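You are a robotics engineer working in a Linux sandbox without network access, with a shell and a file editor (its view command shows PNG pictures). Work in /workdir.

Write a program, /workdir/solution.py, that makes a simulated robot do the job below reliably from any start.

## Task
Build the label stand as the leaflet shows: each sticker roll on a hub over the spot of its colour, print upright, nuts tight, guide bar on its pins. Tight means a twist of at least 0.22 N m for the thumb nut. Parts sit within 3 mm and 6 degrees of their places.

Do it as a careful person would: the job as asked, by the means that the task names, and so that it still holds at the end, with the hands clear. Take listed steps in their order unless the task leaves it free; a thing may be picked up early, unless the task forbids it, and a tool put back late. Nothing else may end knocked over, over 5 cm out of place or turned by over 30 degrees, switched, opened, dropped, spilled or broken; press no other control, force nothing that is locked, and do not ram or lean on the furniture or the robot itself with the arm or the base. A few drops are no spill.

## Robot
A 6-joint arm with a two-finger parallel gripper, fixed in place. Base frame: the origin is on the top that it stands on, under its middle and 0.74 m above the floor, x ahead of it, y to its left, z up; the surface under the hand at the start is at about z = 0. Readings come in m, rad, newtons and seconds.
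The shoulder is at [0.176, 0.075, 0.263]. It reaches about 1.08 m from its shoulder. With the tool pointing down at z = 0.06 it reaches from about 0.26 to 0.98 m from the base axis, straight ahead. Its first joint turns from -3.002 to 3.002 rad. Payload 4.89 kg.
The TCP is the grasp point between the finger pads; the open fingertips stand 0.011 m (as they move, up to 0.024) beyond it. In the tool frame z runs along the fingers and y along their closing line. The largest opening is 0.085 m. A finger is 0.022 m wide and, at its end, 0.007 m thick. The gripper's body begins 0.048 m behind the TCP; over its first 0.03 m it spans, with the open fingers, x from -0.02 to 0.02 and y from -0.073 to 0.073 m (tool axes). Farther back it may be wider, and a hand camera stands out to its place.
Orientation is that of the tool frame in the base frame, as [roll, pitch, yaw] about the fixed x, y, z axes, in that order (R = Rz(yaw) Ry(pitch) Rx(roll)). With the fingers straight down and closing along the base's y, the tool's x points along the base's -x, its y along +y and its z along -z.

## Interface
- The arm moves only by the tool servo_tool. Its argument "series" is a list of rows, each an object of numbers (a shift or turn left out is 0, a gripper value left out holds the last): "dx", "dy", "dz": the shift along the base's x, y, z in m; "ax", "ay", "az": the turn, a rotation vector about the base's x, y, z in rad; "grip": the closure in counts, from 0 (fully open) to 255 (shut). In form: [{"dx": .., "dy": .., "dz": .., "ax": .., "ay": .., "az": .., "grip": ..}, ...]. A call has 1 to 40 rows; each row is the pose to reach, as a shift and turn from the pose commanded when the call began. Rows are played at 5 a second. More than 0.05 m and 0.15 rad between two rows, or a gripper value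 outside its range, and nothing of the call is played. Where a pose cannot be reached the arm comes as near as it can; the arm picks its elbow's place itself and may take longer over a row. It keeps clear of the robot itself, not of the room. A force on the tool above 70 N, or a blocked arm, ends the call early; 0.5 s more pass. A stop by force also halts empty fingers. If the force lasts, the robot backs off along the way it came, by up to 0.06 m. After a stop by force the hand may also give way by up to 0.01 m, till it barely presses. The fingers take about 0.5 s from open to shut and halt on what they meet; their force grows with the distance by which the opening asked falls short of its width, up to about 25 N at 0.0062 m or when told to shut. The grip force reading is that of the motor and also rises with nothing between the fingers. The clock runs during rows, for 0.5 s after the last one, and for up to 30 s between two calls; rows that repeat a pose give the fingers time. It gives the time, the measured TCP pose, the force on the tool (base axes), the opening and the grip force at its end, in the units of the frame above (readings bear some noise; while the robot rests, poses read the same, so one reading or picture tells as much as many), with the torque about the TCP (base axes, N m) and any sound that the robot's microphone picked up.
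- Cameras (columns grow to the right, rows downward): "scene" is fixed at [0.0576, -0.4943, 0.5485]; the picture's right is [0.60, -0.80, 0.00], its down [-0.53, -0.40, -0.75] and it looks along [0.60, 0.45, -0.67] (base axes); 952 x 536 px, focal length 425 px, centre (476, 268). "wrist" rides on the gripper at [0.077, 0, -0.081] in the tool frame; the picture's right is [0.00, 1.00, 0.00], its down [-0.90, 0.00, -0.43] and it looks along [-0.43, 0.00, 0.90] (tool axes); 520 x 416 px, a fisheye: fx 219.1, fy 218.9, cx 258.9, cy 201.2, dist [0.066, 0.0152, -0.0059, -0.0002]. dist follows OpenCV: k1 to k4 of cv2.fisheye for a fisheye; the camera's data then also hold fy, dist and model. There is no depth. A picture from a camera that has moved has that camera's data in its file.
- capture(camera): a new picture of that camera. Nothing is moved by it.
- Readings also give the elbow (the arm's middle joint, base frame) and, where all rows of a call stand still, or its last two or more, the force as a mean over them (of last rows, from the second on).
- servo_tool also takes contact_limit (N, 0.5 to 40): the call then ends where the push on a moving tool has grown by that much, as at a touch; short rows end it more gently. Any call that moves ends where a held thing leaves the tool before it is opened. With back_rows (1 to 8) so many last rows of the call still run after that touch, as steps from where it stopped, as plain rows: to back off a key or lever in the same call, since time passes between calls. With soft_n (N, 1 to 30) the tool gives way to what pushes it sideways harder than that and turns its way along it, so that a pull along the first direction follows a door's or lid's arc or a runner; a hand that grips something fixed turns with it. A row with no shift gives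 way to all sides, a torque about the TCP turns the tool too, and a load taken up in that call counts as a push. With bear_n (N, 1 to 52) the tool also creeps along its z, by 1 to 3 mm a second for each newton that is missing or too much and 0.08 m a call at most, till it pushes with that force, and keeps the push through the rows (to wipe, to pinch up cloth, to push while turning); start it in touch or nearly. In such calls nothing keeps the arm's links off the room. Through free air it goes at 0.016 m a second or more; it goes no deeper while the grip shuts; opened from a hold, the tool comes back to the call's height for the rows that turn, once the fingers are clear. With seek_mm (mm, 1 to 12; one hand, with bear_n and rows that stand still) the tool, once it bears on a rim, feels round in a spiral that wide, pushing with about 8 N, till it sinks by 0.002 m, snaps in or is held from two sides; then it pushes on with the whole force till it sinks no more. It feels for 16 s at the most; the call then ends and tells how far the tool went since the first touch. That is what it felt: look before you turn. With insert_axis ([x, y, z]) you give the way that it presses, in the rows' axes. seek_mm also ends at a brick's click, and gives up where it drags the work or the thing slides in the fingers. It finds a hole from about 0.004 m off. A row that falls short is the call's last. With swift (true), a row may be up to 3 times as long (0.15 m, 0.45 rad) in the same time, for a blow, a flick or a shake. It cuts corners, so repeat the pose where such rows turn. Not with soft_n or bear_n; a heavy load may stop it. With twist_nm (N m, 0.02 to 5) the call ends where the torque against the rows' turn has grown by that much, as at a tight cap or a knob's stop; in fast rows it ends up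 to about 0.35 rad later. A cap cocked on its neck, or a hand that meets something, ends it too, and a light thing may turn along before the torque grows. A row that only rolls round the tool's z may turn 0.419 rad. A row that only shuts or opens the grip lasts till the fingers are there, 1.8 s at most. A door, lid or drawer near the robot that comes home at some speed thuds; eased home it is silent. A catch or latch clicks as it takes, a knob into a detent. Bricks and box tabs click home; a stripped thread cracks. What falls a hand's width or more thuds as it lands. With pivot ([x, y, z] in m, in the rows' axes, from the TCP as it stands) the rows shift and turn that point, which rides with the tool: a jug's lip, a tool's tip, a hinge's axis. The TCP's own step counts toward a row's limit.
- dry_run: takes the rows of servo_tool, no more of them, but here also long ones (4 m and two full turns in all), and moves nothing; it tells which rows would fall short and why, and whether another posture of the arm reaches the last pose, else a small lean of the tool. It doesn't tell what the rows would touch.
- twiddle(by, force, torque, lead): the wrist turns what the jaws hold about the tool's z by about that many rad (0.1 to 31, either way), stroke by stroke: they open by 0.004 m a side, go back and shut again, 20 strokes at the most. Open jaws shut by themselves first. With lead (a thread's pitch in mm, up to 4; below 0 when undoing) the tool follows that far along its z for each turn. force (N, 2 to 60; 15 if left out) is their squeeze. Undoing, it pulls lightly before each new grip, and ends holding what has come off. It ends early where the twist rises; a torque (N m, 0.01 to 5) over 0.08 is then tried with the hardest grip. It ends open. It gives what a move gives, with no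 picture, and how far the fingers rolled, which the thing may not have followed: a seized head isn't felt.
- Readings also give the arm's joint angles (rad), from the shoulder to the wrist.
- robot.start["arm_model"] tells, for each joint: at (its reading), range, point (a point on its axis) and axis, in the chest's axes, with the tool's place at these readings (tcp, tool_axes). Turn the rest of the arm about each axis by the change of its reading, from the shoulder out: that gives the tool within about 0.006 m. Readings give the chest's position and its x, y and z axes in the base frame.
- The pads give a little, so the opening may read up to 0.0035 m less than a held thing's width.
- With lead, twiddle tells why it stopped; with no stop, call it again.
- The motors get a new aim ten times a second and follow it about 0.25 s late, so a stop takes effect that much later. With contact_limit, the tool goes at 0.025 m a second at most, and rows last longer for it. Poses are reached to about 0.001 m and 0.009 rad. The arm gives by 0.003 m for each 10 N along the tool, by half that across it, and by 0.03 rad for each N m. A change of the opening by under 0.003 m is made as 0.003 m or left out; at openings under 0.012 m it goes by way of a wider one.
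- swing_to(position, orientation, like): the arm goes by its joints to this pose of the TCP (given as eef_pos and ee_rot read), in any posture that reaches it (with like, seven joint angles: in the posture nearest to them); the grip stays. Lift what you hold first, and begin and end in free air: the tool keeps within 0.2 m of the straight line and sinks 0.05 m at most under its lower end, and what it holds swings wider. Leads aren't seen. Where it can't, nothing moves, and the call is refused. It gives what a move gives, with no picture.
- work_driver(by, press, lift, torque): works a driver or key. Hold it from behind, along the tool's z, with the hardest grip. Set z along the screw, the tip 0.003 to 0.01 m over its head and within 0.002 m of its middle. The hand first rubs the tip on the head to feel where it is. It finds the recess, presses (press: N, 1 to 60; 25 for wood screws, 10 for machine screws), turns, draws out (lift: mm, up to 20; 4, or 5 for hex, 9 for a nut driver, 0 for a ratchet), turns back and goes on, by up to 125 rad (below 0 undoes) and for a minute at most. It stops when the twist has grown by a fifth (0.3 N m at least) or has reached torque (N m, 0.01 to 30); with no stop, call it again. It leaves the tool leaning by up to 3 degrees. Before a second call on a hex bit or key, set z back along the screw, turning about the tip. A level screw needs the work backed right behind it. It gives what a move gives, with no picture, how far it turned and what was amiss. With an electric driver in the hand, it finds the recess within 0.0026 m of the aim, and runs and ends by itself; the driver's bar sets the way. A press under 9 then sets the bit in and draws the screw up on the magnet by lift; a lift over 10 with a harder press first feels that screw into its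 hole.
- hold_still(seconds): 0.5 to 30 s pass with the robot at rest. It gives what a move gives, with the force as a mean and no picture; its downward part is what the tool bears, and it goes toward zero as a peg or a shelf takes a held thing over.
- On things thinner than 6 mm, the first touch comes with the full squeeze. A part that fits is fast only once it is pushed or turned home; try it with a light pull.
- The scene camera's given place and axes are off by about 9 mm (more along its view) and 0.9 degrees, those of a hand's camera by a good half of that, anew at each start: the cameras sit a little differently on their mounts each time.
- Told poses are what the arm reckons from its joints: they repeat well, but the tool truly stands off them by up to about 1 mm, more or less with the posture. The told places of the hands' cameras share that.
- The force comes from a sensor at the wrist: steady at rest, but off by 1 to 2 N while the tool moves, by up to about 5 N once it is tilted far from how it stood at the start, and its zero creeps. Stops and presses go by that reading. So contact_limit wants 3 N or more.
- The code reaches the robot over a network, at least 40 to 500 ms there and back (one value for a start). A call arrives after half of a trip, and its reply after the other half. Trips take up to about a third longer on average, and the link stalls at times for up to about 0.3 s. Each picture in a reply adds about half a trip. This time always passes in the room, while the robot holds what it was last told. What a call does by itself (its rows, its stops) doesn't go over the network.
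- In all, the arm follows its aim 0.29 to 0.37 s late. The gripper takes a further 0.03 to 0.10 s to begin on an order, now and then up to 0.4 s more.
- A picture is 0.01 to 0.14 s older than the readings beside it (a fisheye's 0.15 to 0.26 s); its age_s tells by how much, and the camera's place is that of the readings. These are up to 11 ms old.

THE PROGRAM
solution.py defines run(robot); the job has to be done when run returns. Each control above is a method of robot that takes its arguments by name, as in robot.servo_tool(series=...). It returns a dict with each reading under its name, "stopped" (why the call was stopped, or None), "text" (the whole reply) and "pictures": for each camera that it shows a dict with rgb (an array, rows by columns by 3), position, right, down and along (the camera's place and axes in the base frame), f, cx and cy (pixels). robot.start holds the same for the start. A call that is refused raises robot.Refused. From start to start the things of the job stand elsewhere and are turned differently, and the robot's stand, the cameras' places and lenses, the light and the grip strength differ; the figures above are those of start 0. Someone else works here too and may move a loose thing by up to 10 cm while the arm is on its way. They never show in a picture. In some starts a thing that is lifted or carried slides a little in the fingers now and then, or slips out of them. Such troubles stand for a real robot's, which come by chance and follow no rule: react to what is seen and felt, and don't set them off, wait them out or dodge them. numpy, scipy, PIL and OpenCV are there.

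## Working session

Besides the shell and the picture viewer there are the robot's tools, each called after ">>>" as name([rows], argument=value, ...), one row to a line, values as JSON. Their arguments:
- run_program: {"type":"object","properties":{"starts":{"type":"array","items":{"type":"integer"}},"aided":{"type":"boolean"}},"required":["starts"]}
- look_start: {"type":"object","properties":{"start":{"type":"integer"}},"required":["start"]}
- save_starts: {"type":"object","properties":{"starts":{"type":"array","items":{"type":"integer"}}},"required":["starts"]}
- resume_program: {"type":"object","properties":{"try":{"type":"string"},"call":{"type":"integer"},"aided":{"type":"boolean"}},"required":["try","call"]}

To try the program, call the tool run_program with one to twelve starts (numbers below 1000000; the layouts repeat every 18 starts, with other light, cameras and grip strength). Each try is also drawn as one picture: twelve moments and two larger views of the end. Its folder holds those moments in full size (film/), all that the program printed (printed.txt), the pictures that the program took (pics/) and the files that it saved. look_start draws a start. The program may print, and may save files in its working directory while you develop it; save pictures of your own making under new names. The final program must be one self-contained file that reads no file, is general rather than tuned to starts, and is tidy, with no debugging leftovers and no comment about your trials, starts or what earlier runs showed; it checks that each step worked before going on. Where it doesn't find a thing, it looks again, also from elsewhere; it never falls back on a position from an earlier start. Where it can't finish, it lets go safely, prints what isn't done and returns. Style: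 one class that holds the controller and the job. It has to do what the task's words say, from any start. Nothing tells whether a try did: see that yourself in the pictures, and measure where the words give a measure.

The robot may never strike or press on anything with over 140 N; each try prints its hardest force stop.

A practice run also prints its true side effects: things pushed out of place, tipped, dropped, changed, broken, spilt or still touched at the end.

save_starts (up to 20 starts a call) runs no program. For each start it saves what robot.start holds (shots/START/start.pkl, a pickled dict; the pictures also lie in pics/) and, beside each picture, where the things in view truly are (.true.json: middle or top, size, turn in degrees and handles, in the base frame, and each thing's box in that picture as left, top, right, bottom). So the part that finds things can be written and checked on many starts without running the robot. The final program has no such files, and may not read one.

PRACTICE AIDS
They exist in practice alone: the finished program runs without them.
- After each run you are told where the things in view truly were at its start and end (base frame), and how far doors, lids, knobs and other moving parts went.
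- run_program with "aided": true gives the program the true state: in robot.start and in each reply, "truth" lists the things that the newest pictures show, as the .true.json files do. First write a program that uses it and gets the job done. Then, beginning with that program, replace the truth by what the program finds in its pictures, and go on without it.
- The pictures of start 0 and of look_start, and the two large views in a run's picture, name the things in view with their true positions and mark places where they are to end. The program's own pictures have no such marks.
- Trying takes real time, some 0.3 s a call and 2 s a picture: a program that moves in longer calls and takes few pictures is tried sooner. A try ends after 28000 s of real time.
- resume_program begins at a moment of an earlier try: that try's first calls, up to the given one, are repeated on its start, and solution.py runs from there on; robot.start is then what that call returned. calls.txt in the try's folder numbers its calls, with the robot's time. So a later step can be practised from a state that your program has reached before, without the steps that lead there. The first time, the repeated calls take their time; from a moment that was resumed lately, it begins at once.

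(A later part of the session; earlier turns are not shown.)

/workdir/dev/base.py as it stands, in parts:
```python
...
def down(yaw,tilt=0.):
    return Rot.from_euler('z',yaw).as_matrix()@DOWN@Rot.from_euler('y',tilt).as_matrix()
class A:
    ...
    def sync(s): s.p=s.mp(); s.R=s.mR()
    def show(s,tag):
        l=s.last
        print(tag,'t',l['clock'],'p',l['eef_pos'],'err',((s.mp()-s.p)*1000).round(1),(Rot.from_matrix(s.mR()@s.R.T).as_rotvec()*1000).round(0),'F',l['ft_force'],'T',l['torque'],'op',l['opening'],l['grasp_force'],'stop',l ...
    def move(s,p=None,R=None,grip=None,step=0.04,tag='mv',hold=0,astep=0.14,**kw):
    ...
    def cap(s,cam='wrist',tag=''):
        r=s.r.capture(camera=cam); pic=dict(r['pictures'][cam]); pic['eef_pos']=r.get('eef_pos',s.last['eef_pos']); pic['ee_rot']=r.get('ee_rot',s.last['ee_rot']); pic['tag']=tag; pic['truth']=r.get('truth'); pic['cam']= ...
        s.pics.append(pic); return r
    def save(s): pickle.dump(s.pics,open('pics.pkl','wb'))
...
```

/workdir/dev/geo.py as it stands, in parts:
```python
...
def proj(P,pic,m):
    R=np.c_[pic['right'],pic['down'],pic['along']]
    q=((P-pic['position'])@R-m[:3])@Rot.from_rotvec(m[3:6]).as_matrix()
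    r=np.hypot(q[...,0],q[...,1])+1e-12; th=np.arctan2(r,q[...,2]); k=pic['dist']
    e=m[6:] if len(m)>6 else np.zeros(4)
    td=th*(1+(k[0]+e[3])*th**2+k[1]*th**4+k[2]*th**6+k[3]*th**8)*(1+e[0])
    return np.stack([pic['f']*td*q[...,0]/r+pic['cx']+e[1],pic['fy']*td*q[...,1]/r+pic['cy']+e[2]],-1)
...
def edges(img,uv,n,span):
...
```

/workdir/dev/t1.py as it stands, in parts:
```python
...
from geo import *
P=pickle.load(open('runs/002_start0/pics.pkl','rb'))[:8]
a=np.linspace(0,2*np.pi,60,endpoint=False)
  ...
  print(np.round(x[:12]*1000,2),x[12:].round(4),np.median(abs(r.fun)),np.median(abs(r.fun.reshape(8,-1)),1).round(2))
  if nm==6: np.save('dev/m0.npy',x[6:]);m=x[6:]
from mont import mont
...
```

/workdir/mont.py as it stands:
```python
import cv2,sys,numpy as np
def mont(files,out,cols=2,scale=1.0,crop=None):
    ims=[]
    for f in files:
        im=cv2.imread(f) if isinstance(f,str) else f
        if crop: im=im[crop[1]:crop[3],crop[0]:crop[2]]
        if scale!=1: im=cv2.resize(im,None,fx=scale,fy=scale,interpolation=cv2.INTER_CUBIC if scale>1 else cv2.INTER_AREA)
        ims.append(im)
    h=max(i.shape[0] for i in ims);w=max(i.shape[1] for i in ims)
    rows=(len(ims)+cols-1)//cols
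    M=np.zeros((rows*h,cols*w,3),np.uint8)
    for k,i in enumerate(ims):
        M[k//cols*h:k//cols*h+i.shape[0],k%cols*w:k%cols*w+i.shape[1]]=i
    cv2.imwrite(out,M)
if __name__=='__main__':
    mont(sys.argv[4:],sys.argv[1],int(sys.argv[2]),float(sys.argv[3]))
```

View /workdir/view/a.png

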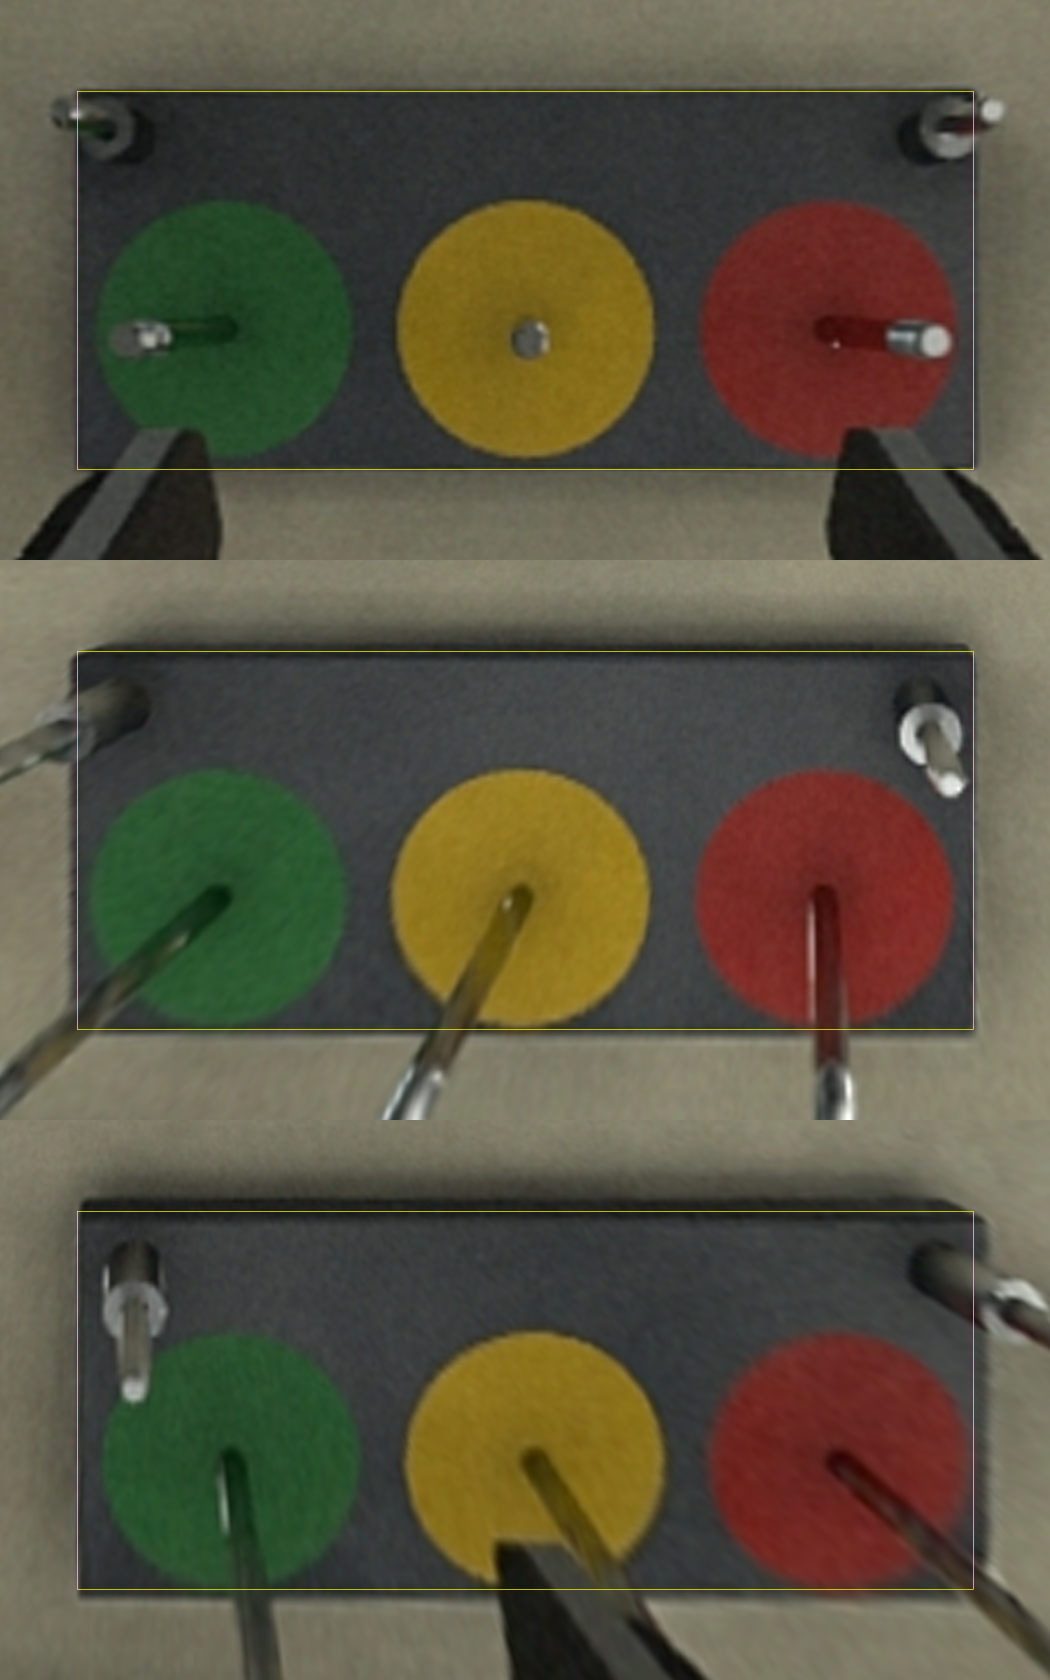

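```bash
cd /workdir; cat > dev/t2.py <<'E'
import sys;sys.path[:0]=['dev','.']
from geo import *
from mont import mont
P=pickle.load(open('runs/002_start0/pics.pkl','rb'));m=np.load('dev/m0.npy')
def pt(x,y): return np.array([0.73-0.15+x/0.7*0.0002,-0.22+0.08-y/0.7*0.0002,0.01])
def tri(obs):
    r=least_squares(lambda X:np.concatenate([proj(X,P[i],m)-proj(pt(*q),P[i],m) for i,q in obs]),[0.8,-0.2,0.03]);print((r.x*1000).round(1),r.fun.round(2))
tri([(3,(992,110)),(6,(951,225))]);tri([(3,(950,127)),(6,(931,175))]);tri([(3,(62,110)),(7,(134,269))]);tri([(3,(106,128)),(7,(135,188))])
a=np.linspace(0,2*np.pi,48,endpoint=False)
def fitc(idx,x,fixz=False,spans=(3,2,1.5,1)):
    x=np.array(x,float);z0=x[2]
    mod=lambda x:x[:3]+x[3]*np.c_[np.cos(a),np.sin(a),0*a]
    for span in spans:
        obs=[]
        for i in idx:
            uv=proj(mod(x),P[i],m);t=np.roll(uv,-1,0)-np.roll(uv,1,0);n=np.c_[t[:,1],-t[:,0]];n/=np.linalg.norm(n,axis=1)[:,None]
            d,g=edges(P[i]['rgb'],uv,n,span);obs.append((uv+n*d[:,None],n))
        r=least_squares(lambda x:np.concatenate([((proj(mod(x),P[i],m)-o)*n).sum(1) for i,(o,n) in zip(idx,obs)]+[[(x[2]-z0)*1e6*fixz]*20]),x,loss='soft_l1',f_scale=span/6,x_scale='jac');x=r.x
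    return (x*1000).round(2),np.median(abs(r.fun)).round(2)
print('nut',fitc([10],[.729,.017,.018,.019],1),fitc([9,10,11],[.729,.017,.018,.004]))
print('hub',fitc([13],[.867,-.065,.004,.029],1),fitc([12,13,14],[.867,-.065,.004,.029]),fitc([12,13,14],[.867,-.065,.046,.012]),fitc([12,13,14],[.867,-.065,.046,.005]))
print('roll',fitc([16],[.551,-.004,.04,.027],1),fitc([15,16,17],[.551,-.004,.04,.0125]))
u=np.array([np.cos(np.radians(-11)),np.sin(np.radians(-11))])
for s,idx in((1,[1,2,3,4,8]),(-1,[0,1,2,8])): print('barhole',fitc(idx,[*(np.array([.695,-.356])+s*.114*u),.018,.004]))
print('shoulder',fitc([3,6],[.844,-.18,.03,.008],spans=(1.5,1,1)),fitc([3,7],[.616,-.18,.03,.008],spans=(1.5,1,1)))
mont([P[7]['rgb'][150:290,230:370,::-1],P[6]['rgb'][120:260,210:350,::-1],P[14]['rgb'][200:340,150:290,::-1],P[11]['rgb'][250:390,190:330,::-1]],'view/a.png',2,5)
E
python3 dev/t2.py
```

```text
[ 842.4 -179.8   47.5] [ 0.28  0.08 -0.2  -0.12]
[ 842.2 -179.9   27.8] [ 0.01  0.   -0.01 -0.01]
[ 618.2 -179.7   47.3] [ 0.08 -0.03 -0.06  0.04]
[ 618.5 -179.8   26.3] [ 0.09 -0.04 -0.07  0.04]
nut (array([729.38,  17.42,  18.  ,  18.85]), np.float64(0.1)) (array([729.28,  16.85,  17.37,   4.11]), np.float64(0.21))
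hub (array([866.88, -65.04,   4.  ,  28.7 ]), np.float64(0.08)) (array([866.84, -65.03,   3.69,  28.84]), np.float64(0.2)) (array([866.97, -64.93,  45.87,  11.71]), np.float64(0.21)) (array([867.06, -64.94,  45.7 ,   4.65]), np.float64(0.13))
roll (array([551.17,  -3.76,  40.  ,  26.93]), np.float64(0.05)) (array([551.34,  -3.72,  39.55,  12.6 ]), np.float64(0.11))
barhole (array([ 804.72, -375.69,   19.5 ,    4.6 ]), np.float64(0.09))
barhole (array([ 584.41, -335.48,   16.98,    4.59]), np.float64(0.1))
shoulder (array([ 842.16, -179.42,   29.09,    8.21]), np.float64(0.19)) (array([ 618.11, -177.59,   30.91,    7.68]), np.float64(0.19))
```

View /workdir/view/a.png

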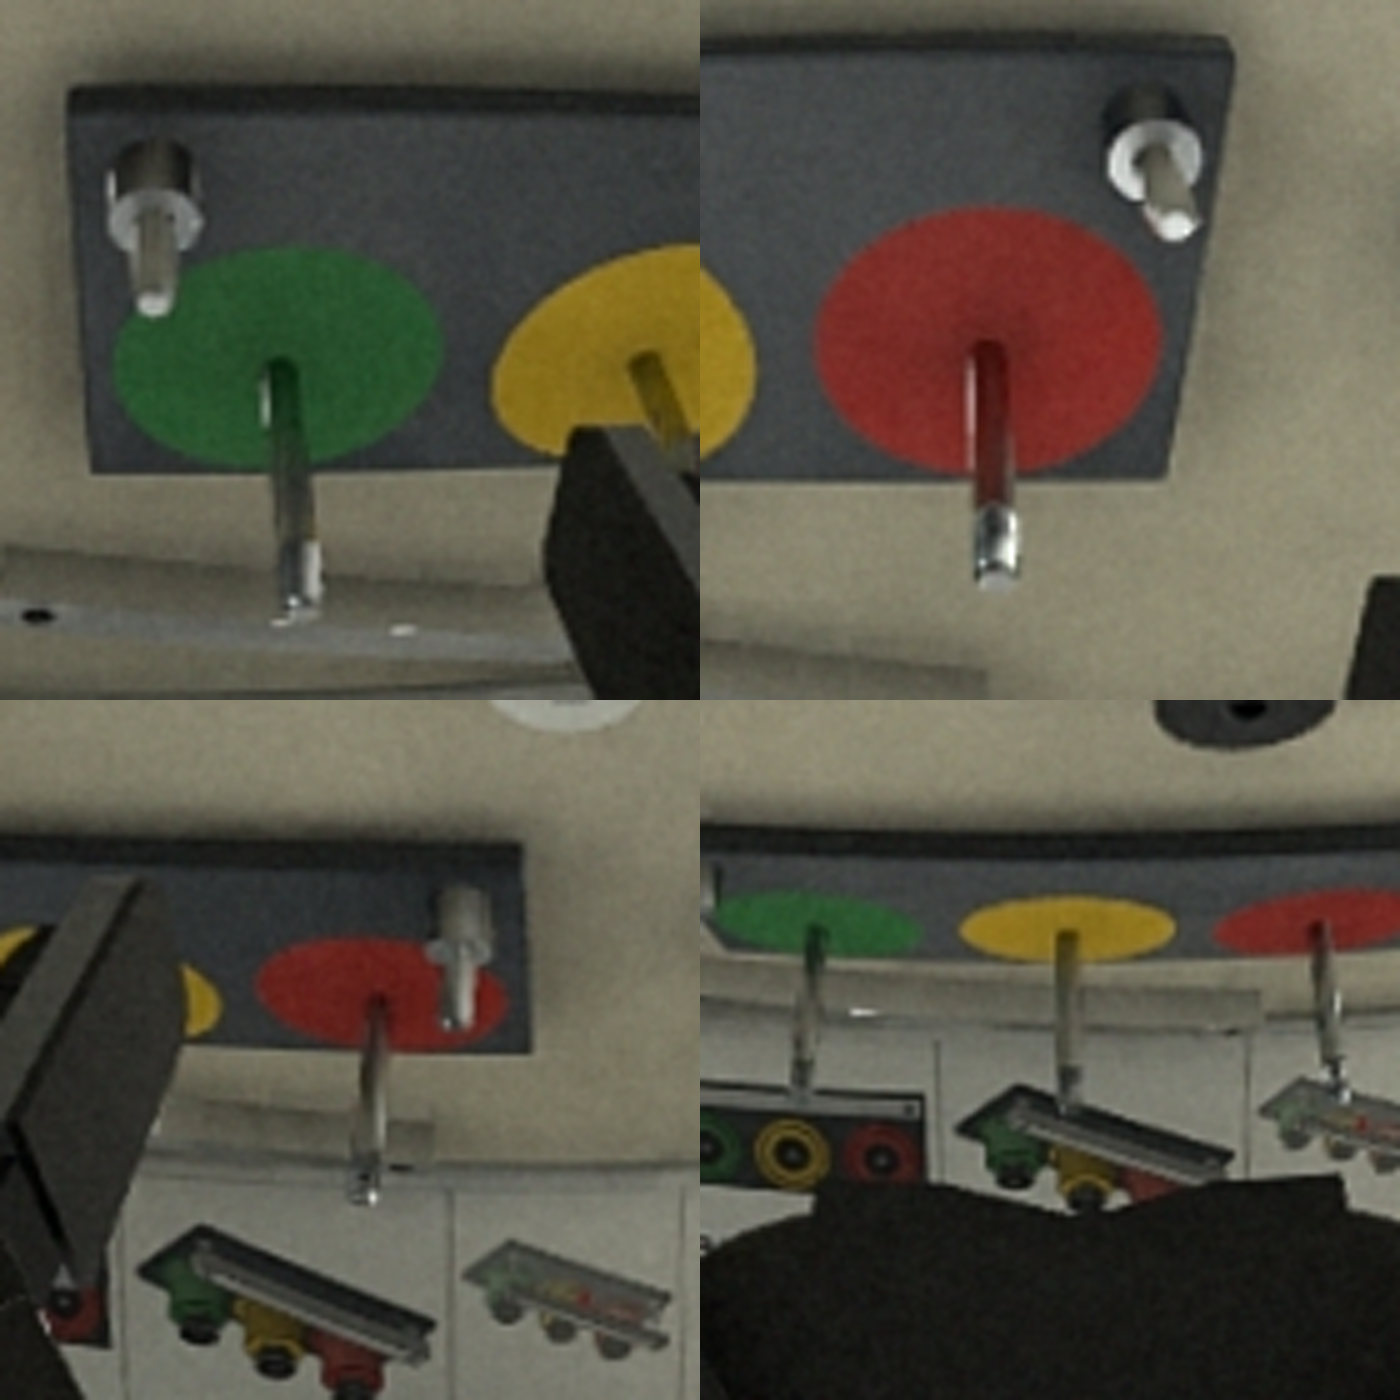

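```bash
cd /workdir; cat dev/base.py - > solution.py <<'E'
def run(robot):
    a=A(robot)
    def tr(n):
        r=a.cap(tag=n); print([(t['centre'],t['yaw'],t['tilt']) for t in r['truth'] if t['name'] in (n,'label stand base')])
    stud=np.array([0.73,-0.234])
    a.move([0.867,-0.065,0.12],down(0))
    for g in (40,80,120,160,200,120): a.move(grip=g,tag=f'g{g}')
    for n,c,zg,g,zs,zseat in (('roll hub',[0.867,-0.065],0.036,120,0.073,0.013),('sticker roll',[0.5512,-0.0038],0.032,30,0.073,0.017),('thumb nut',[0.7293,0.0173],0.026,80,0.073,0.059)):
        a.move([*c,0.13],grip=g); a.move([*c,zg],step=0.025,hold=1); tr(n); a.move(grip=255,tag='shut'); tr(n)
        a.move([*c,zg+0.09]); tr(n); a.move([*stud,zg+0.09]); a.move([*stud,zg+zs+0.004],hold=2); tr(n)
        r=a.move([*stud,zg+zseat-0.003],contact_limit=5,step=0.005,tag='ins'); print(r['text']); tr(n)
        a.move(hold=2,tag='still')
        a.sync()
        if n!='thumb nut':
            a.move(grip=g+20,tag='open'); a.move([*stud,0.13]); tr(n)
    r=robot.twiddle(by=6.28,force=15,torque=0.3,lead=1.25); print(r['text']); a.last=r; a.sync(); tr(n)
    r=robot.twiddle(by=6.28,force=15,torque=0.3,lead=1.25); print(r['text']); a.last=r; a.sync(); tr(n)
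    a.save()
E
```

```text
(no output)
```

>>> run_program(starts=[0], aided=true)

```text
start 0: the program ran to its end; ended at 133 s after 56 calls; force stops 0; side effects: none; picture: runs/003_start0/film.png
truly, at the start (base frame, m): roll hub middle [1.02, -0.089, 0.023], turned 78.0 degrees; sticker roll middle [0.507, -0.223, 0.02], turned 74.0 degrees; roll hub middle [0.867, -0.065, 0.023], turned -44.0 degrees; sticker roll middle [0.485, -0.337, 0.02], turned 102.0 degrees; roll hub middle [0.937, -0.212, 0.023], turned 53.0 degrees; sticker roll middle [0.551, -0.004, 0.02], turned -45.0 degrees; guide bar middle [0.695, -0.356, 0.009], turned -11.0 degrees; thumb nut middle [0.766, -0.067, 0.009], turned -15.0 degrees; thumb nut middle [0.48, -0.148, 0.009], turned 74.0 degrees; thumb nut middle [0.729, 0.017, 0.009], turned 44.0 degrees; battery pack middle [0.385, -0.325, 0.011], turned 176.0 degrees; leaflet middle [0.72, -0.518, 0.133], turned -179.0 degrees; battery pack middle [0.3, -0.325, 0.011], turned 179.0 degrees; handheld scanner middle [0.395, -0.185, 0.011], turned -179.0 degrees; handheld scanner middle [0.31, -0.185, 0.011], turned -178.0 degrees; label stand base middle [0.73, -0.22, 0.037], turned -180.0 degrees
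truly, at the end (base frame, m): sticker roll middle [0.507, -0.223, 0.02], turned 74.0 degrees; roll hub middle [0.73, -0.234, 0.036], turned -45.0 degrees; sticker roll middle [0.485, -0.337, 0.02], turned 102.0 degrees; roll hub middle [0.937, -0.212, 0.023], turned 53.0 degrees; sticker roll middle [0.73, -0.234, 0.037], turned -45.0 degrees; guide bar middle [0.695, -0.356, 0.009], turned -11.0 degrees; thumb nut middle [0.766, -0.067, 0.009], turned -15.0 degrees; thumb nut middle [0.48, -0.148, 0.009], turned 74.0 degrees; thumb nut middle [0.73, -0.234, 0.073], turned 45.0 degrees; label stand base middle [0.73, -0.22, 0.037], turned 180.0 degrees; leaflet middle [0.72, -0.518, 0.133], turned -179.0 degrees; handheld scanner middle [0.395, -0.185, 0.011], turned -179.0 degrees; battery pack middle [0.385, -0.325, 0.011], turned 176.0 degrees; handheld scanner middle [0.31, -0.185, 0.011], turned -178.0 degrees; battery pack middle [0.3, -0.325, 0.011], turned 179.0 degrees
-0.2, 0.0, -0.1] T [-0.01, -0.02, 0.01] op 0.0368 25.0 stop None []
[([0.766, -0.067, 0.009], -15.0, 0), ([0.48, -0.148, 0.009], 74.0, 0), ([0.729, -0.234, 0.086], 44.0, 1), ([0.73, -0.22, 0.037], 180.0, 0)]
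ins t 79.5 p [0.7299, -0.2338, 0.0918] err [-0.1  0.2  9.8] [ 1.  0. -0.] F [-0.3, 0.4, 0.9] T [-0.06, -0.08, 0.03] op 0.0368 24.8 stop stopped in row 5: the force on the tool changed by as much as was asked; the commanded pose now lies on the row's line, as far along as the tool got []
clock: 79.5
eef_pos: [0.7299, -0.2338, 0.0918]
ee_rot: [3.14, 0.0, -3.141]
ft_force: [-0.3, 0.4, 0.9]
torque: [-0.06, -0.08, 0.03]
opening: 0.0368
grasp_force: 24.8
joint angles: [-0.527, 0.745, 0.0, 1.489, 2.234, 1.569, -0.527]
elbow: [0.3132, -0.1391, 0.5749]
joints allow a turn about the tool's z of: [3.491, -2.443]
chest position: [0.0001, 0.0002, 0.2629]
chest axes: [[1.0, 0.0, 0.0], [0.0, 1.0, 0.0], [0.0, 0.0, 1.0]]
stopped in row 5: the force on the tool changed by as much as was asked; the commanded pose now lies on the row's line, as far along as the tool got
[([0.766, -0.067, 0.009], -15.0, 0), ([0.48, -0.148, 0.009], 74.0, 0), ([0.73, -0.234, 0.075], 44.0, 0), ([0.73, -0.22, 0.037], 180.0, 0)]
still t 81.7 p [0.7299, -0.2338, 0.0918] err [-0.1  0.2  9.8] [1. 0. 1.] F [-0.3, 0.2, 0.4] T [-0.04, -0.04, 0.04] op 0.0368 24.7 stop None []
clock: 102.2
eef_pos: [0.7294, -0.2338, 0.0906]
ee_rot: [3.136, -0.001, 0.002]
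ft_force: [-0.6, -0.3, -0.2]
mean force: [-0.71, -0.02, -0.33]
torque: [0.05, -0.09, -0.01]
opening: 0.0547
grasp_force: 0.1
joint angles: [-0.525, 0.745, 0.0, 1.494, 2.243, 1.574, 2.615]
elbow: [0.3128, -0.1381, 0.575]
chest position: [0.0001, 0.0002, 0.2629]
chest axes: [[1.0, 0.0, 0.0], [0.0, 1.0, 0.0], [0.0, 0.0, 1.0]]
fingers rolled: 6.283
strokes: 3
[([0.766, -0.067, 0.009], -15.0, 0), ([0.48, -0.148, 0.009], 74.0, 0), ([0.73, -0.234, 0.074], 44.0, 0), ([0.73, -0.22, 0.037], 180.0, 0)]
clock: 132.8
eef_pos: [0.7302, -0.234, 0.0904]
ee_rot: [3.141, -0.002, 0.004]
ft_force: [-0.5, -0.3, -0.1]
mean force: [-0.18, -0.35, 0.3]
torque: [0.05, -0.06, 0.0]
opening: 0.0547
grasp_force: 0.1
joint angles: [-0.525, 0.747, 0.0, 1.491, 2.241, 1.571, 2.613]
elbow: [0.3131, -0.139, 0.5751]
chest position: [0.0001, 0.0002, 0.2629]
chest axes: [[1.0, 0.0, 0.0], [0.0, 1.0, 0.0], [0.0, 0.0, 1.0]]
fingers rolled: 6.283
strokes: 3
[([0.766, -0.067, 0.009], -15.0, 0), ([0.48, -0.148, 0.009], 74.0, 0), ([0.73, -0.234, 0.073], 45.0, 0), ([0.73, -0.22, 0.037], 180.0, 0)]
```

```bash
cd /workdir; grep -v -e chest -e elbow -e '^ee_rot' -e 'joints allow' $(ls -d runs/* | tail -1)/printed.txt | cut -c1-260 | head -75
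```

```text
mv t 4.6 p [0.867, -0.0656, 0.1201] err [ 0.  -0.6  0.1] [1. 0. 1.] F [-0.1, 0.2, -0.6] T [-0.04, -0.03, 0.0] op 0.0853 0.1 stop None []
g40 t 6.0 p [0.867, -0.0656, 0.1201] err [ 0.  -0.6  0.1] [1. 0. 1.] F [-0.2, 0.2, -0.5] T [-0.04, -0.04, 0.0] op 0.072 0.1 stop None []
g80 t 7.6 p [0.867, -0.0656, 0.12] err [ 0.  -0.6  0. ] [1. 0. 1.] F [-0.2, 0.2, -0.4] T [-0.03, -0.04, 0.0] op 0.058 0.0 stop None []
g120 t 9.2 p [0.8669, -0.0656, 0.12] err [-0.1 -0.6  0. ] [1. 0. 1.] F [0.0, 0.2, -0.3] T [-0.05, -0.02, 0.0] op 0.0452 0.0 stop None []
g160 t 10.8 p [0.8669, -0.0656, 0.12] err [-0.1 -0.6  0. ] [1. 0. 1.] F [-0.1, 0.3, -0.4] T [-0.06, -0.02, 0.0] op 0.0321 0.0 stop None []
g200 t 12.2 p [0.867, -0.0656, 0.12] err [ 0.  -0.6  0. ] [1. 0. 1.] F [-0.3, 0.1, -0.6] T [-0.02, -0.05, 0.0] op 0.0181 0.1 stop None []
g120 t 14.5 p [0.8669, -0.0656, 0.12] err [-0.1 -0.6  0. ] [1. 0. 1.] F [-0.1, 0.6, -0.3] T [-0.09, -0.03, -0.01] op 0.0452 0.1 stop None []
mv t 15.8 p [0.867, -0.0652, 0.13] err [ 0.  -0.2  0. ] [1. 0. 1.] F [-0.3, 0.2, -0.1] T [-0.03, -0.05, -0.02] op 0.0452 0.0 stop None []
mv t 17.8 p [0.867, -0.065, 0.0362] err [0.  0.  0.2] [1. 0. 1.] F [-0.2, 0.1, 0.2] T [-0.02, -0.03, 0.01] op 0.0452 0.0 stop None []
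[([1.02, -0.089, 0.023], 78.0, 0), ([0.867, -0.065, 0.023], -44.0, 0), ([0.937, -0.212, 0.023], 53.0, 0), ([0.73, -0.22, 0.037], -180.0, 0)]
shut t 20.4 p [0.867, -0.065, 0.0365] err [0.  0.  0.5] [1. 0. 1.] F [0.1, -0.1, 0.1] T [0.0, 0.0, 0.0] op 0.0228 24.8 stop None []
[([1.02, -0.089, 0.023], 78.0, 0), ([0.867, -0.065, 0.023], -44.0, 0), ([0.937, -0.212, 0.023], 53.0, 0), ([0.73, -0.22, 0.037], -180.0, 0)]
mv t 22.6 p [0.8671, -0.0649, 0.1264] err [0.1 0.1 0.4] [1. 0. 1.] F [-0.6, -0.1, -0.8] T [0.02, -0.09, -0.01] op 0.0228 24.8 stop None []
[([1.02, -0.089, 0.023], 78.0, 0), ([0.867, -0.065, 0.113], -44.0, 0), ([0.937, -0.212, 0.023], 53.0, 0), ([0.73, -0.22, 0.037], -180.0, 0)]
mv t 25.3 p [0.7297, -0.2341, 0.1262] err [-0.3 -0.1  0.2] [1. 0. 1.] F [0.2, 0.6, -0.4] T [-0.09, 0.03, 0.0] op 0.0228 24.7 stop None []
mv t 27.0 p [0.73, -0.234, 0.113] err [0. 0. 0.] [1. 0. 1.] F [-0.1, 0.1, 0.0] T [-0.01, -0.02, -0.01] op 0.0228 24.6 stop None []
[([1.02, -0.089, 0.023], 78.0, 0), ([0.729, -0.234, 0.1], -44.0, 0), ([0.937, -0.212, 0.023], 53.0, 0), ([0.73, -0.22, 0.037], -180.0, 0)]
ins t 31.5 p [0.7303, -0.2338, 0.0492] err [0.3 0.2 3.2] [1. 0. 1.] F [-0.8, -0.4, 1.5] T [0.09, -0.06, 0.0] op 0.0228 25.3 stop stopped in row 14: the force on the tool changed by as much as was asked; the commanded pose now lies on the row's line, as far alo
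clock: 31.5
eef_pos: [0.7303, -0.2338, 0.0492]
ft_force: [-0.8, -0.4, 1.5]
torque: [0.09, -0.06, 0.0]
opening: 0.0228
grasp_force: 25.3
joint angles: [-0.525, 0.81, 0.0, 1.501, 2.313, 1.571, -0.525]
stopped in row 14: the force on the tool changed by as much as was asked; the commanded pose now lies on the row's line, as far along as the tool got
[([1.02, -0.089, 0.023], 78.0, 0), ([0.73, -0.234, 0.036], -44.0, 0), ([0.937, -0.212, 0.023], 53.0, 0), ([0.73, -0.22, 0.037], -180.0, 0)]
still t 33.7 p [0.7303, -0.2338, 0.0492] err [0.3 0.2 3.2] [1. 0. 1.] F [-0.4, -0.5, 0.5] T [0.08, -0.04, 0.01] op 0.0228 24.8 stop None []
open t 35.1 p [0.7303, -0.2338, 0.0492] err [0. 0. 0.] [0. 0. 0.] F [-0.5, -0.6, 0.3] T [0.09, -0.07, -0.01] op 0.0379 0.1 stop None []
mv t 36.7 p [0.7295, -0.2343, 0.13] err [-0.5 -0.3  0. ] [0. 0. 0.] F [-0.9, -0.5, -0.9] T [0.07, -0.12, -0.02] op 0.0379 0.0 stop None []
[([1.02, -0.089, 0.023], 78.0, 0), ([0.73, -0.234, 0.036], -44.0, 0), ([0.937, -0.212, 0.023], 53.0, 0), ([0.73, -0.22, 0.037], 180.0, 0)]
mv t 39.9 p [0.5506, -0.0044, 0.1297] err [-0.6 -0.6 -0.3] [-2. -2. -0.] F [-0.1, -0.6, -0.2] T [0.09, -0.02, -0.01] op 0.0752 0.1 stop None []
mv t 41.9 p [0.551, -0.0039, 0.032] err [-0.2 -0.1  0. ] [0. 0. 0.] F [-0.4, -0.5, 0.1] T [0.08, -0.05, 0.0] op 0.0752 0.1 stop None []
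[([0.507, -0.223, 0.02], 74.0, 0), ([0.485, -0.337, 0.02], 102.0, 0), ([0.551, -0.004, 0.02], -45.0, 0), ([0.73, -0.22, 0.037], 180.0, 0)]
shut t 44.5 p [0.5509, -0.0038, 0.0323] err [-0.3  0.   0.3] [0. 0. 0.] F [-0.3, -0.5, -0.3] T [0.06, -0.05, 0.0] op 0.0519 24.1 stop None []
[([0.507, -0.223, 0.02], 74.0, 0), ([0.485, -0.337, 0.02], 102.0, 0), ([0.551, -0.004, 0.02], -45.0, 0), ([0.73, -0.22, 0.037], 180.0, 0)]
mv t 46.7 p [0.5507, -0.0039, 0.1223] err [-0.5 -0.1  0.3] [0. 0. 0.] F [-0.7, -0.2, -0.8] T [0.03, -0.1, -0.02] op 0.0519 24.7 stop None []
[([0.507, -0.223, 0.02], 74.0, 0), ([0.485, -0.337, 0.02], 102.0, 0), ([0.551, -0.004, 0.11], -45.0, 0), ([0.73, -0.22, 0.037], 180.0, 0)]
mv t 49.9 p [0.7295, -0.2341, 0.1221] err [-0.5 -0.1  0.1] [0. 0. 0.] F [-0.5, -0.2, -1.4] T [0.02, -0.04, 0.0] op 0.0519 24.3 stop None []
mv t 51.5 p [0.7296, -0.2341, 0.1087] err [-0.4 -0.1 -0.3] [0. 0. 0.] F [-0.2, 0.2, 0.4] T [-0.05, -0.01, -0.01] op 0.0519 24.9 stop None []
[([0.507, -0.223, 0.02], 74.0, 0), ([0.485, -0.337, 0.02], 102.0, 0), ([0.73, -0.234, 0.096], -45.0, 0), ([0.73, -0.22, 0.037], 180.0, 0)]
ins t 55.9 p [0.7299, -0.2341, 0.0493] err [-0.1 -0.1  3.3] [0. 0. 0.] F [-0.4, 0.2, 0.8] T [-0.05, -0.04, 0.0] op 0.0519 24.6 stop stopped in row 13: the force on the tool changed by as much as was asked; the commanded pose now lies on the row's line, as far 
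clock: 55.9
eef_pos: [0.7299, -0.2341, 0.0493]
ft_force: [-0.4, 0.2, 0.8]
torque: [-0.05, -0.04, 0.0]
opening: 0.0519
grasp_force: 24.6
joint angles: [-0.527, 0.81, 0.0, 1.503, 2.313, 1.571, -0.527]
stopped in row 13: the force on the tool changed by as much as was asked; the commanded pose now lies on the row's line, as far along as the tool got
[([0.507, -0.223, 0.02], 74.0, 0), ([0.485, -0.337, 0.02], 102.0, 0), ([0.73, -0.234, 0.037], -45.0, 0), ([0.73, -0.22, 0.037], -180.0, 0)]
still t 58.1 p [0.7299, -0.2341, 0.0493] err [-0.1 -0.1  3.3] [0. 0. 0.] F [-0.3, -0.2, 0.0] T [0.0, -0.04, 0.01] op 0.0519 24.6 stop None []
open t 59.7 p [0.7299, -0.2341, 0.0492] err [ 0.   0.  -0.1] [0. 0. 0.] F [-0.5, 0.1, 0.0] T [-0.02, -0.07, 0.01] op 0.0685 0.1 stop None []
mv t 61.3 p [0.7295, -0.234, 0.1295] err [-0.5  0.  -0.5] [0. 0. 0.] F [0.0, 0.1, -0.4] T [-0.01, 0.02, -0.02] op 0.0687 0.1 stop None []
[([0.507, -0.223, 0.02], 74.0, 0), ([0.485, -0.337, 0.02], 102.0, 0), ([0.73, -0.234, 0.037], -45.0, 0), ([0.73, -0.22, 0.037], 180.0, 0)]
mv t 64.3 p [0.7288, 0.0171, 0.13] err [-0.5 -0.2  0. ] [-2. -0. -0.] F [-0.4, -0.5, 0.0] T [0.07, -0.06, 0.0] op 0.0588 0.1 stop None []
mv t 66.5 p [0.7292, 0.017, 0.0254] err [-0.1 -0.3 -0.6] [0. 0. 0.] F [-0.2, -0.1, -0.2] T [0.01, -0.03, 0.01] op 0.0584 0.1 stop None []
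[([0.766, -0.067, 0.009], -15.0, 0), ([0.48, -0.148, 0.009], 74.0, 0), ([0.729, 0.017, 0.009], 44.0, 0), ([0.73, -0.22, 0.037], 180.0, 0)]
shut t 68.5 p [0.7294, 0.017, 0.0257] err [ 0.1 -0.3 -0.3] [0. 0. 0.] F [0.1, 0.3, 0.4] T [-0.03, 0.02, 0.01] op 0.0368 24.8 stop None []
[([0.766, -0.067, 0.009], -15.0, 0), ([0.48, -0.148, 0.009], 74.0, 0), ([0.729, 0.017, 0.009], 44.0, 1), ([0.73, -0.22, 0.037], 180.0, 0)]
mv t 70.7 p [0.7293, 0.017, 0.116] err [ 0.  -0.3  0. ] [0. 0. 0.] F [0.3, 0.3, -0.4] T [-0.05, 0.05, -0.01] op 0.0368 24.8 stop None []
[([0.766, -0.067, 0.009], -15.0, 0), ([0.48, -0.148, 0.009], 74.0, 0), ([0.729, 0.017, 0.1], 44.0, 1), ([0.73, -0.22, 0.037], 180.0, 0)]
mv t 74.6 p [0.7301, -0.2345, 0.1158] err [ 0.1 -0.5 -0.2] [0. 0. 0.] F [-0.4, 0.2, -0.7] T [-0.03, -0.05, -0.01] op 0.0368 24.5 stop None []
mv t 77.1 p [0.7295, -0.2339, 0.1029] err [-0.5  0.1 -0.1] [0. 0. 0.] F [-0.2, 0.0, -0.1] T [-0.01, -0.02, 0.01] op 0.0368 25.0 stop None []
[([0.766, -0.067, 0.009], -15.0, 0), ([0.48, -0.148, 0.009], 74.0, 0), ([0.729, -0.234, 0.086], 44.0, 1), ([0.73, -0.22, 0.037], 180.0, 0)]
ins t 79.5 p [0.7299, -0.2338, 0.0918] err [-0.1  0.2  9.8] [ 1.  0. -0.] F [-0.3, 0.4, 0.9] T [-0.06, -0.08, 0.03] op 0.0368 24.8 stop stopped in row 5: the force on the tool changed by as much as was asked; the commanded pose now lies on the row's line, as f
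clock: 79.5
eef_pos: [0.7299, -0.2338, 0.0918]
ft_force: [-0.3, 0.4, 0.9]
torque: [-0.06, -0.08, 0.03]
opening: 0.0368
grasp_force: 24.8
joint angles: [-0.527, 0.745, 0.0, 1.489, 2.234, 1.569, -0.527]
stopped in row 5: the force on the tool changed by as much as was asked; the commanded pose now lies on the row's line, as far along as the tool got
[([0.766, -0.067, 0.009], -15.0, 0), ([0.48, -0.148, 0.009], 74.0, 0), ([0.73, -0.234, 0.075], 44.0, 0), ([0.73, -0.22, 0.037], 180.0, 0)]
```

```bash
cd /workdir; sed -i "s/'stop',l\['stopped'\],list(l.get('pictures',{})))/(l['stopped'] or '')[:60])/" dev/base.py
cat >> dev/base.py <<'E'
def extra(r):
    print('  >>',{k:v for k,v in r.items() if k not in ('text','clock','eef_pos','ee_rot','ft_force','torque','opening','grasp_force','elbow','chest position','chest axes','truth','pictures',"joints allow a turn about the tool's z of")})
E
cat dev/base.py - > solution.py <<'E'
def run(robot):
    a=A(robot)
    def tr(n):
        r=a.cap(tag=n); print([(t['centre'],t['yaw'],t['tilt']) for t in r['truth'] if t['name'] in (n,'label stand base')])
    for k in range(4):
        r=robot.twiddle(by=12.566,force=15,torque=0.35,lead=1.25); a.last=r; a.sync(); a.show('tw'); extra(r); tr('thumb nut')
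        if r['stopped']: print(r['text'][-400:]); break
    a.move(grip=255,tag='shut')
    for k in range(6):
        a.move(R=a.R@Rot.from_euler('z',0.02).as_matrix(),hold=2,tag='turn'); 
    tr('thumb nut')
    a.move(grip=100,tag='open')
    a.move(a.p+[0,0,0.06]); 
    h=np.array([[.80472,-.37569],[.58441,-.33548]]);c=h.mean(0);yaw=np.arctan2(*(h[0]-h[1])[::-1])
    a.move(R=down(-1.0));a.move([*c,0.15],down(yaw),grip=150)
    a.move([*c,0.028],step=0.025,hold=1); n='guide bar'; tr(n); a.move(grip=255,tag='shut'); tr(n)
    a.move([*c,0.128]); tr(n); a.move([.73,-.18,0.128],down(0),hold=1); tr(n); a.move([.73,-.18,0.08],hold=2); tr(n)
    r=a.move([.73,-.18,0.05],contact_limit=5,step=0.005,tag='ins'); extra(r); tr(n); a.cap('scene'); a.sync()
    a.move(grip=180,tag='open');tr(n);a.move([.73,-.18,0.15]);tr(n)
    a.save()
E
python3 - <<'E'
import pickle
from mont import mont
P=pickle.load(open('runs/003_start0/pics.pkl','rb'))
mont([P[i]['rgb'][100:400,100:420,::-1] for i in (0,3,4,6,9,10,12,15,17)],'view/a.png',3,1.7)
E
```

```text
(no output)
```

>>> resume_program(try="003_start0", call=55, aided=true)

```text
start 0: the program ran to its end; ended at 302 s after 35 calls; force stops 0; side effects: none; picture: runs/004_start0/film.png
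truly, at the start (base frame, m): roll hub middle [1.02, -0.089, 0.023], turned 78.0 degrees; sticker roll middle [0.507, -0.223, 0.02], turned 74.0 degrees; roll hub middle [0.867, -0.065, 0.023], turned -44.0 degrees; sticker roll middle [0.485, -0.337, 0.02], turned 102.0 degrees; roll hub middle [0.937, -0.212, 0.023], turned 53.0 degrees; sticker roll middle [0.551, -0.004, 0.02], turned -45.0 degrees; guide bar middle [0.695, -0.356, 0.009], turned -11.0 degrees; thumb nut middle [0.766, -0.067, 0.009], turned -15.0 degrees; thumb nut middle [0.48, -0.148, 0.009], turned 74.0 degrees; thumb nut middle [0.729, 0.017, 0.009], turned 44.0 degrees; battery pack middle [0.385, -0.325, 0.011], turned 176.0 degrees; leaflet middle [0.72, -0.518, 0.133], turned -179.0 degrees; battery pack middle [0.3, -0.325, 0.011], turned 179.0 degrees; handheld scanner middle [0.395, -0.185, 0.011], turned -179.0 degrees; handheld scanner middle [0.31, -0.185, 0.011], turned -178.0 degrees; label stand base middle [0.73, -0.22, 0.037], turned -180.0 degrees
truly, at the end (base frame, m): roll hub middle [1.02, -0.089, 0.023], turned 78.0 degrees; sticker roll middle [0.507, -0.223, 0.02], turned 74.0 degrees; roll hub middle [0.729, -0.234, 0.036], turned -45.0 degrees; sticker roll middle [0.485, -0.337, 0.02], turned 102.0 degrees; roll hub middle [0.937, -0.212, 0.023], turned 53.0 degrees; sticker roll middle [0.729, -0.234, 0.037], turned -45.0 degrees; guide bar middle [0.73, -0.18, 0.036], turned 0.0 degrees; thumb nut middle [0.766, -0.067, 0.009], turned -15.0 degrees; thumb nut middle [0.48, -0.148, 0.009], turned 74.0 degrees; thumb nut middle [0.729, -0.234, 0.068], turned 30.0 degrees; label stand base middle [0.729, -0.22, 0.037], turned 180.0 degrees; leaflet middle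 [0.72, -0.518, 0.133], turned -179.0 degrees; handheld scanner middle [0.395, -0.185, 0.011], turned -179.0 degrees; battery pack middle [0.385, -0.325, 0.011], turned 176.0 degrees; handheld scanner middle [0.31, -0.185, 0.011], turned -178.0 degrees
4. -1.  0.] F [-0.2, 0.0, -0.3] T [-0.01, -0.03, -0.01] op 0.0524 0.1 
mv t 278.5 p [0.729, -0.2337, 0.1462] err [-0.2  0.1 -0.2] [ 2. -0.  0.] F [-0.6, 0.1, -0.5] T [-0.02, -0.1, -0.01] op 0.0524 0.0 
mv t 280.5 p [0.729, -0.2336, 0.146] err [-0.2  0.2 -0.4] [-1. -1.  3.] F [0.6, -0.2, -0.2] T [0.02, 0.08, -0.02] op 0.0524 0.0 
mv t 282.7 p [0.695, -0.3562, 0.1508] err [ 0.4 -0.6  0.8] [ 2. -0. -1.] F [0.3, 0.2, 0.0] T [-0.05, 0.04, 0.0] op 0.0351 0.0 
mv t 284.9 p [0.6947, -0.3554, 0.0286] err [0.1 0.2 0.6] [ 1.  2. -3.] F [0.4, -0.3, 0.1] T [0.04, 0.06, 0.01] op 0.0351 0.1 
[([0.695, -0.356, 0.009], -11.0, 0), ([0.729, -0.22, 0.037], 180.0, 0)]
shut t 286.9 p [0.6947, -0.3556, 0.0289] err [ 0.1 -0.   0.9] [-2.  0. -3.] F [0.4, -1.1, 0.3] T [0.04, 0.05, 0.0] op 0.0181 24.9 
[([0.695, -0.356, 0.009], -11.0, 0), ([0.729, -0.22, 0.037], 180.0, 0)]
mv t 289.0 p [0.6946, -0.3553, 0.1282] err [0.  0.3 0.2] [ 1.  2. -3.] F [0.1, -0.2, -1.4] T [0.03, 0.01, -0.01] op 0.0181 24.7 
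[([0.695, -0.356, 0.109], -11.0, 0), ([0.729, -0.22, 0.037], 180.0, 0)]
mv t 291.8 p [0.7301, -0.1795, 0.1282] err [0.1 0.5 0.2] [ 2.  5. -1.] F [-0.3, -0.2, -2.4] T [0.02, -0.05, -0.01] op 0.0181 24.9 
[([0.73, -0.18, 0.109], 0.0, 1), ([0.729, -0.22, 0.037], 180.0, 0)]
mv t 294.1 p [0.73, -0.1798, 0.0804] err [0.  0.2 0.4] [ 2.  5. -1.] F [-0.1, 0.0, -1.1] T [0.01, -0.02, 0.0] op 0.0181 24.6 
[([0.73, -0.18, 0.061], 0.0, 1), ([0.729, -0.22, 0.037], 180.0, 0)]
ins t 296.9 p [0.7295, -0.1796, 0.0571] err [-0.5  0.4  7.1] [ 1.  5. -1.] F [-0.2, -0.1, -2.4] T [0.04, -0.03, 0.0] op 0.0181 25.0 stopped in row 6: the force on the tool changed by as much a
  >> {'stopped': "stopped in row 6: the force on the tool changed by as much as was asked; the commanded pose now lies on the row's line, as far along as the tool got", 'joint angles': [-0.456, 0.77, 0.0, 1.555, 2.32, 1.573, -0.456], 'stopped in row 6': "the force on the tool changed by as much as was asked; the commanded pose now lies on the row's line, as far along as the tool got"}
[([0.73, -0.18, 0.038], 0.0, 0), ([0.729, -0.22, 0.037], 180.0, 0)]
open t 299.4 p [0.73, -0.1799, 0.0587] err [ 0.5 -0.3  1.6] [-4.  1.  1.] F [-0.1, 1.8, 2.4] T [-0.11, 0.04, -0.03] op 0.0252 0.1 
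[([0.73, -0.18, 0.036], 0.0, 0), ([0.729, -0.22, 0.037], 180.0, 0)]
mv t 301.6 p [0.7301, -0.1807, 0.1497] err [ 0.1 -0.7 -0.3] [-2. -3.  1.] F [0.6, 0.3, -1.0] T [-0.05, 0.09, -0.01] op 0.0256 0.1 
[([0.73, -0.18, 0.036], 0.0, 0), ([0.729, -0.22, 0.037], 180.0, 0)]
```

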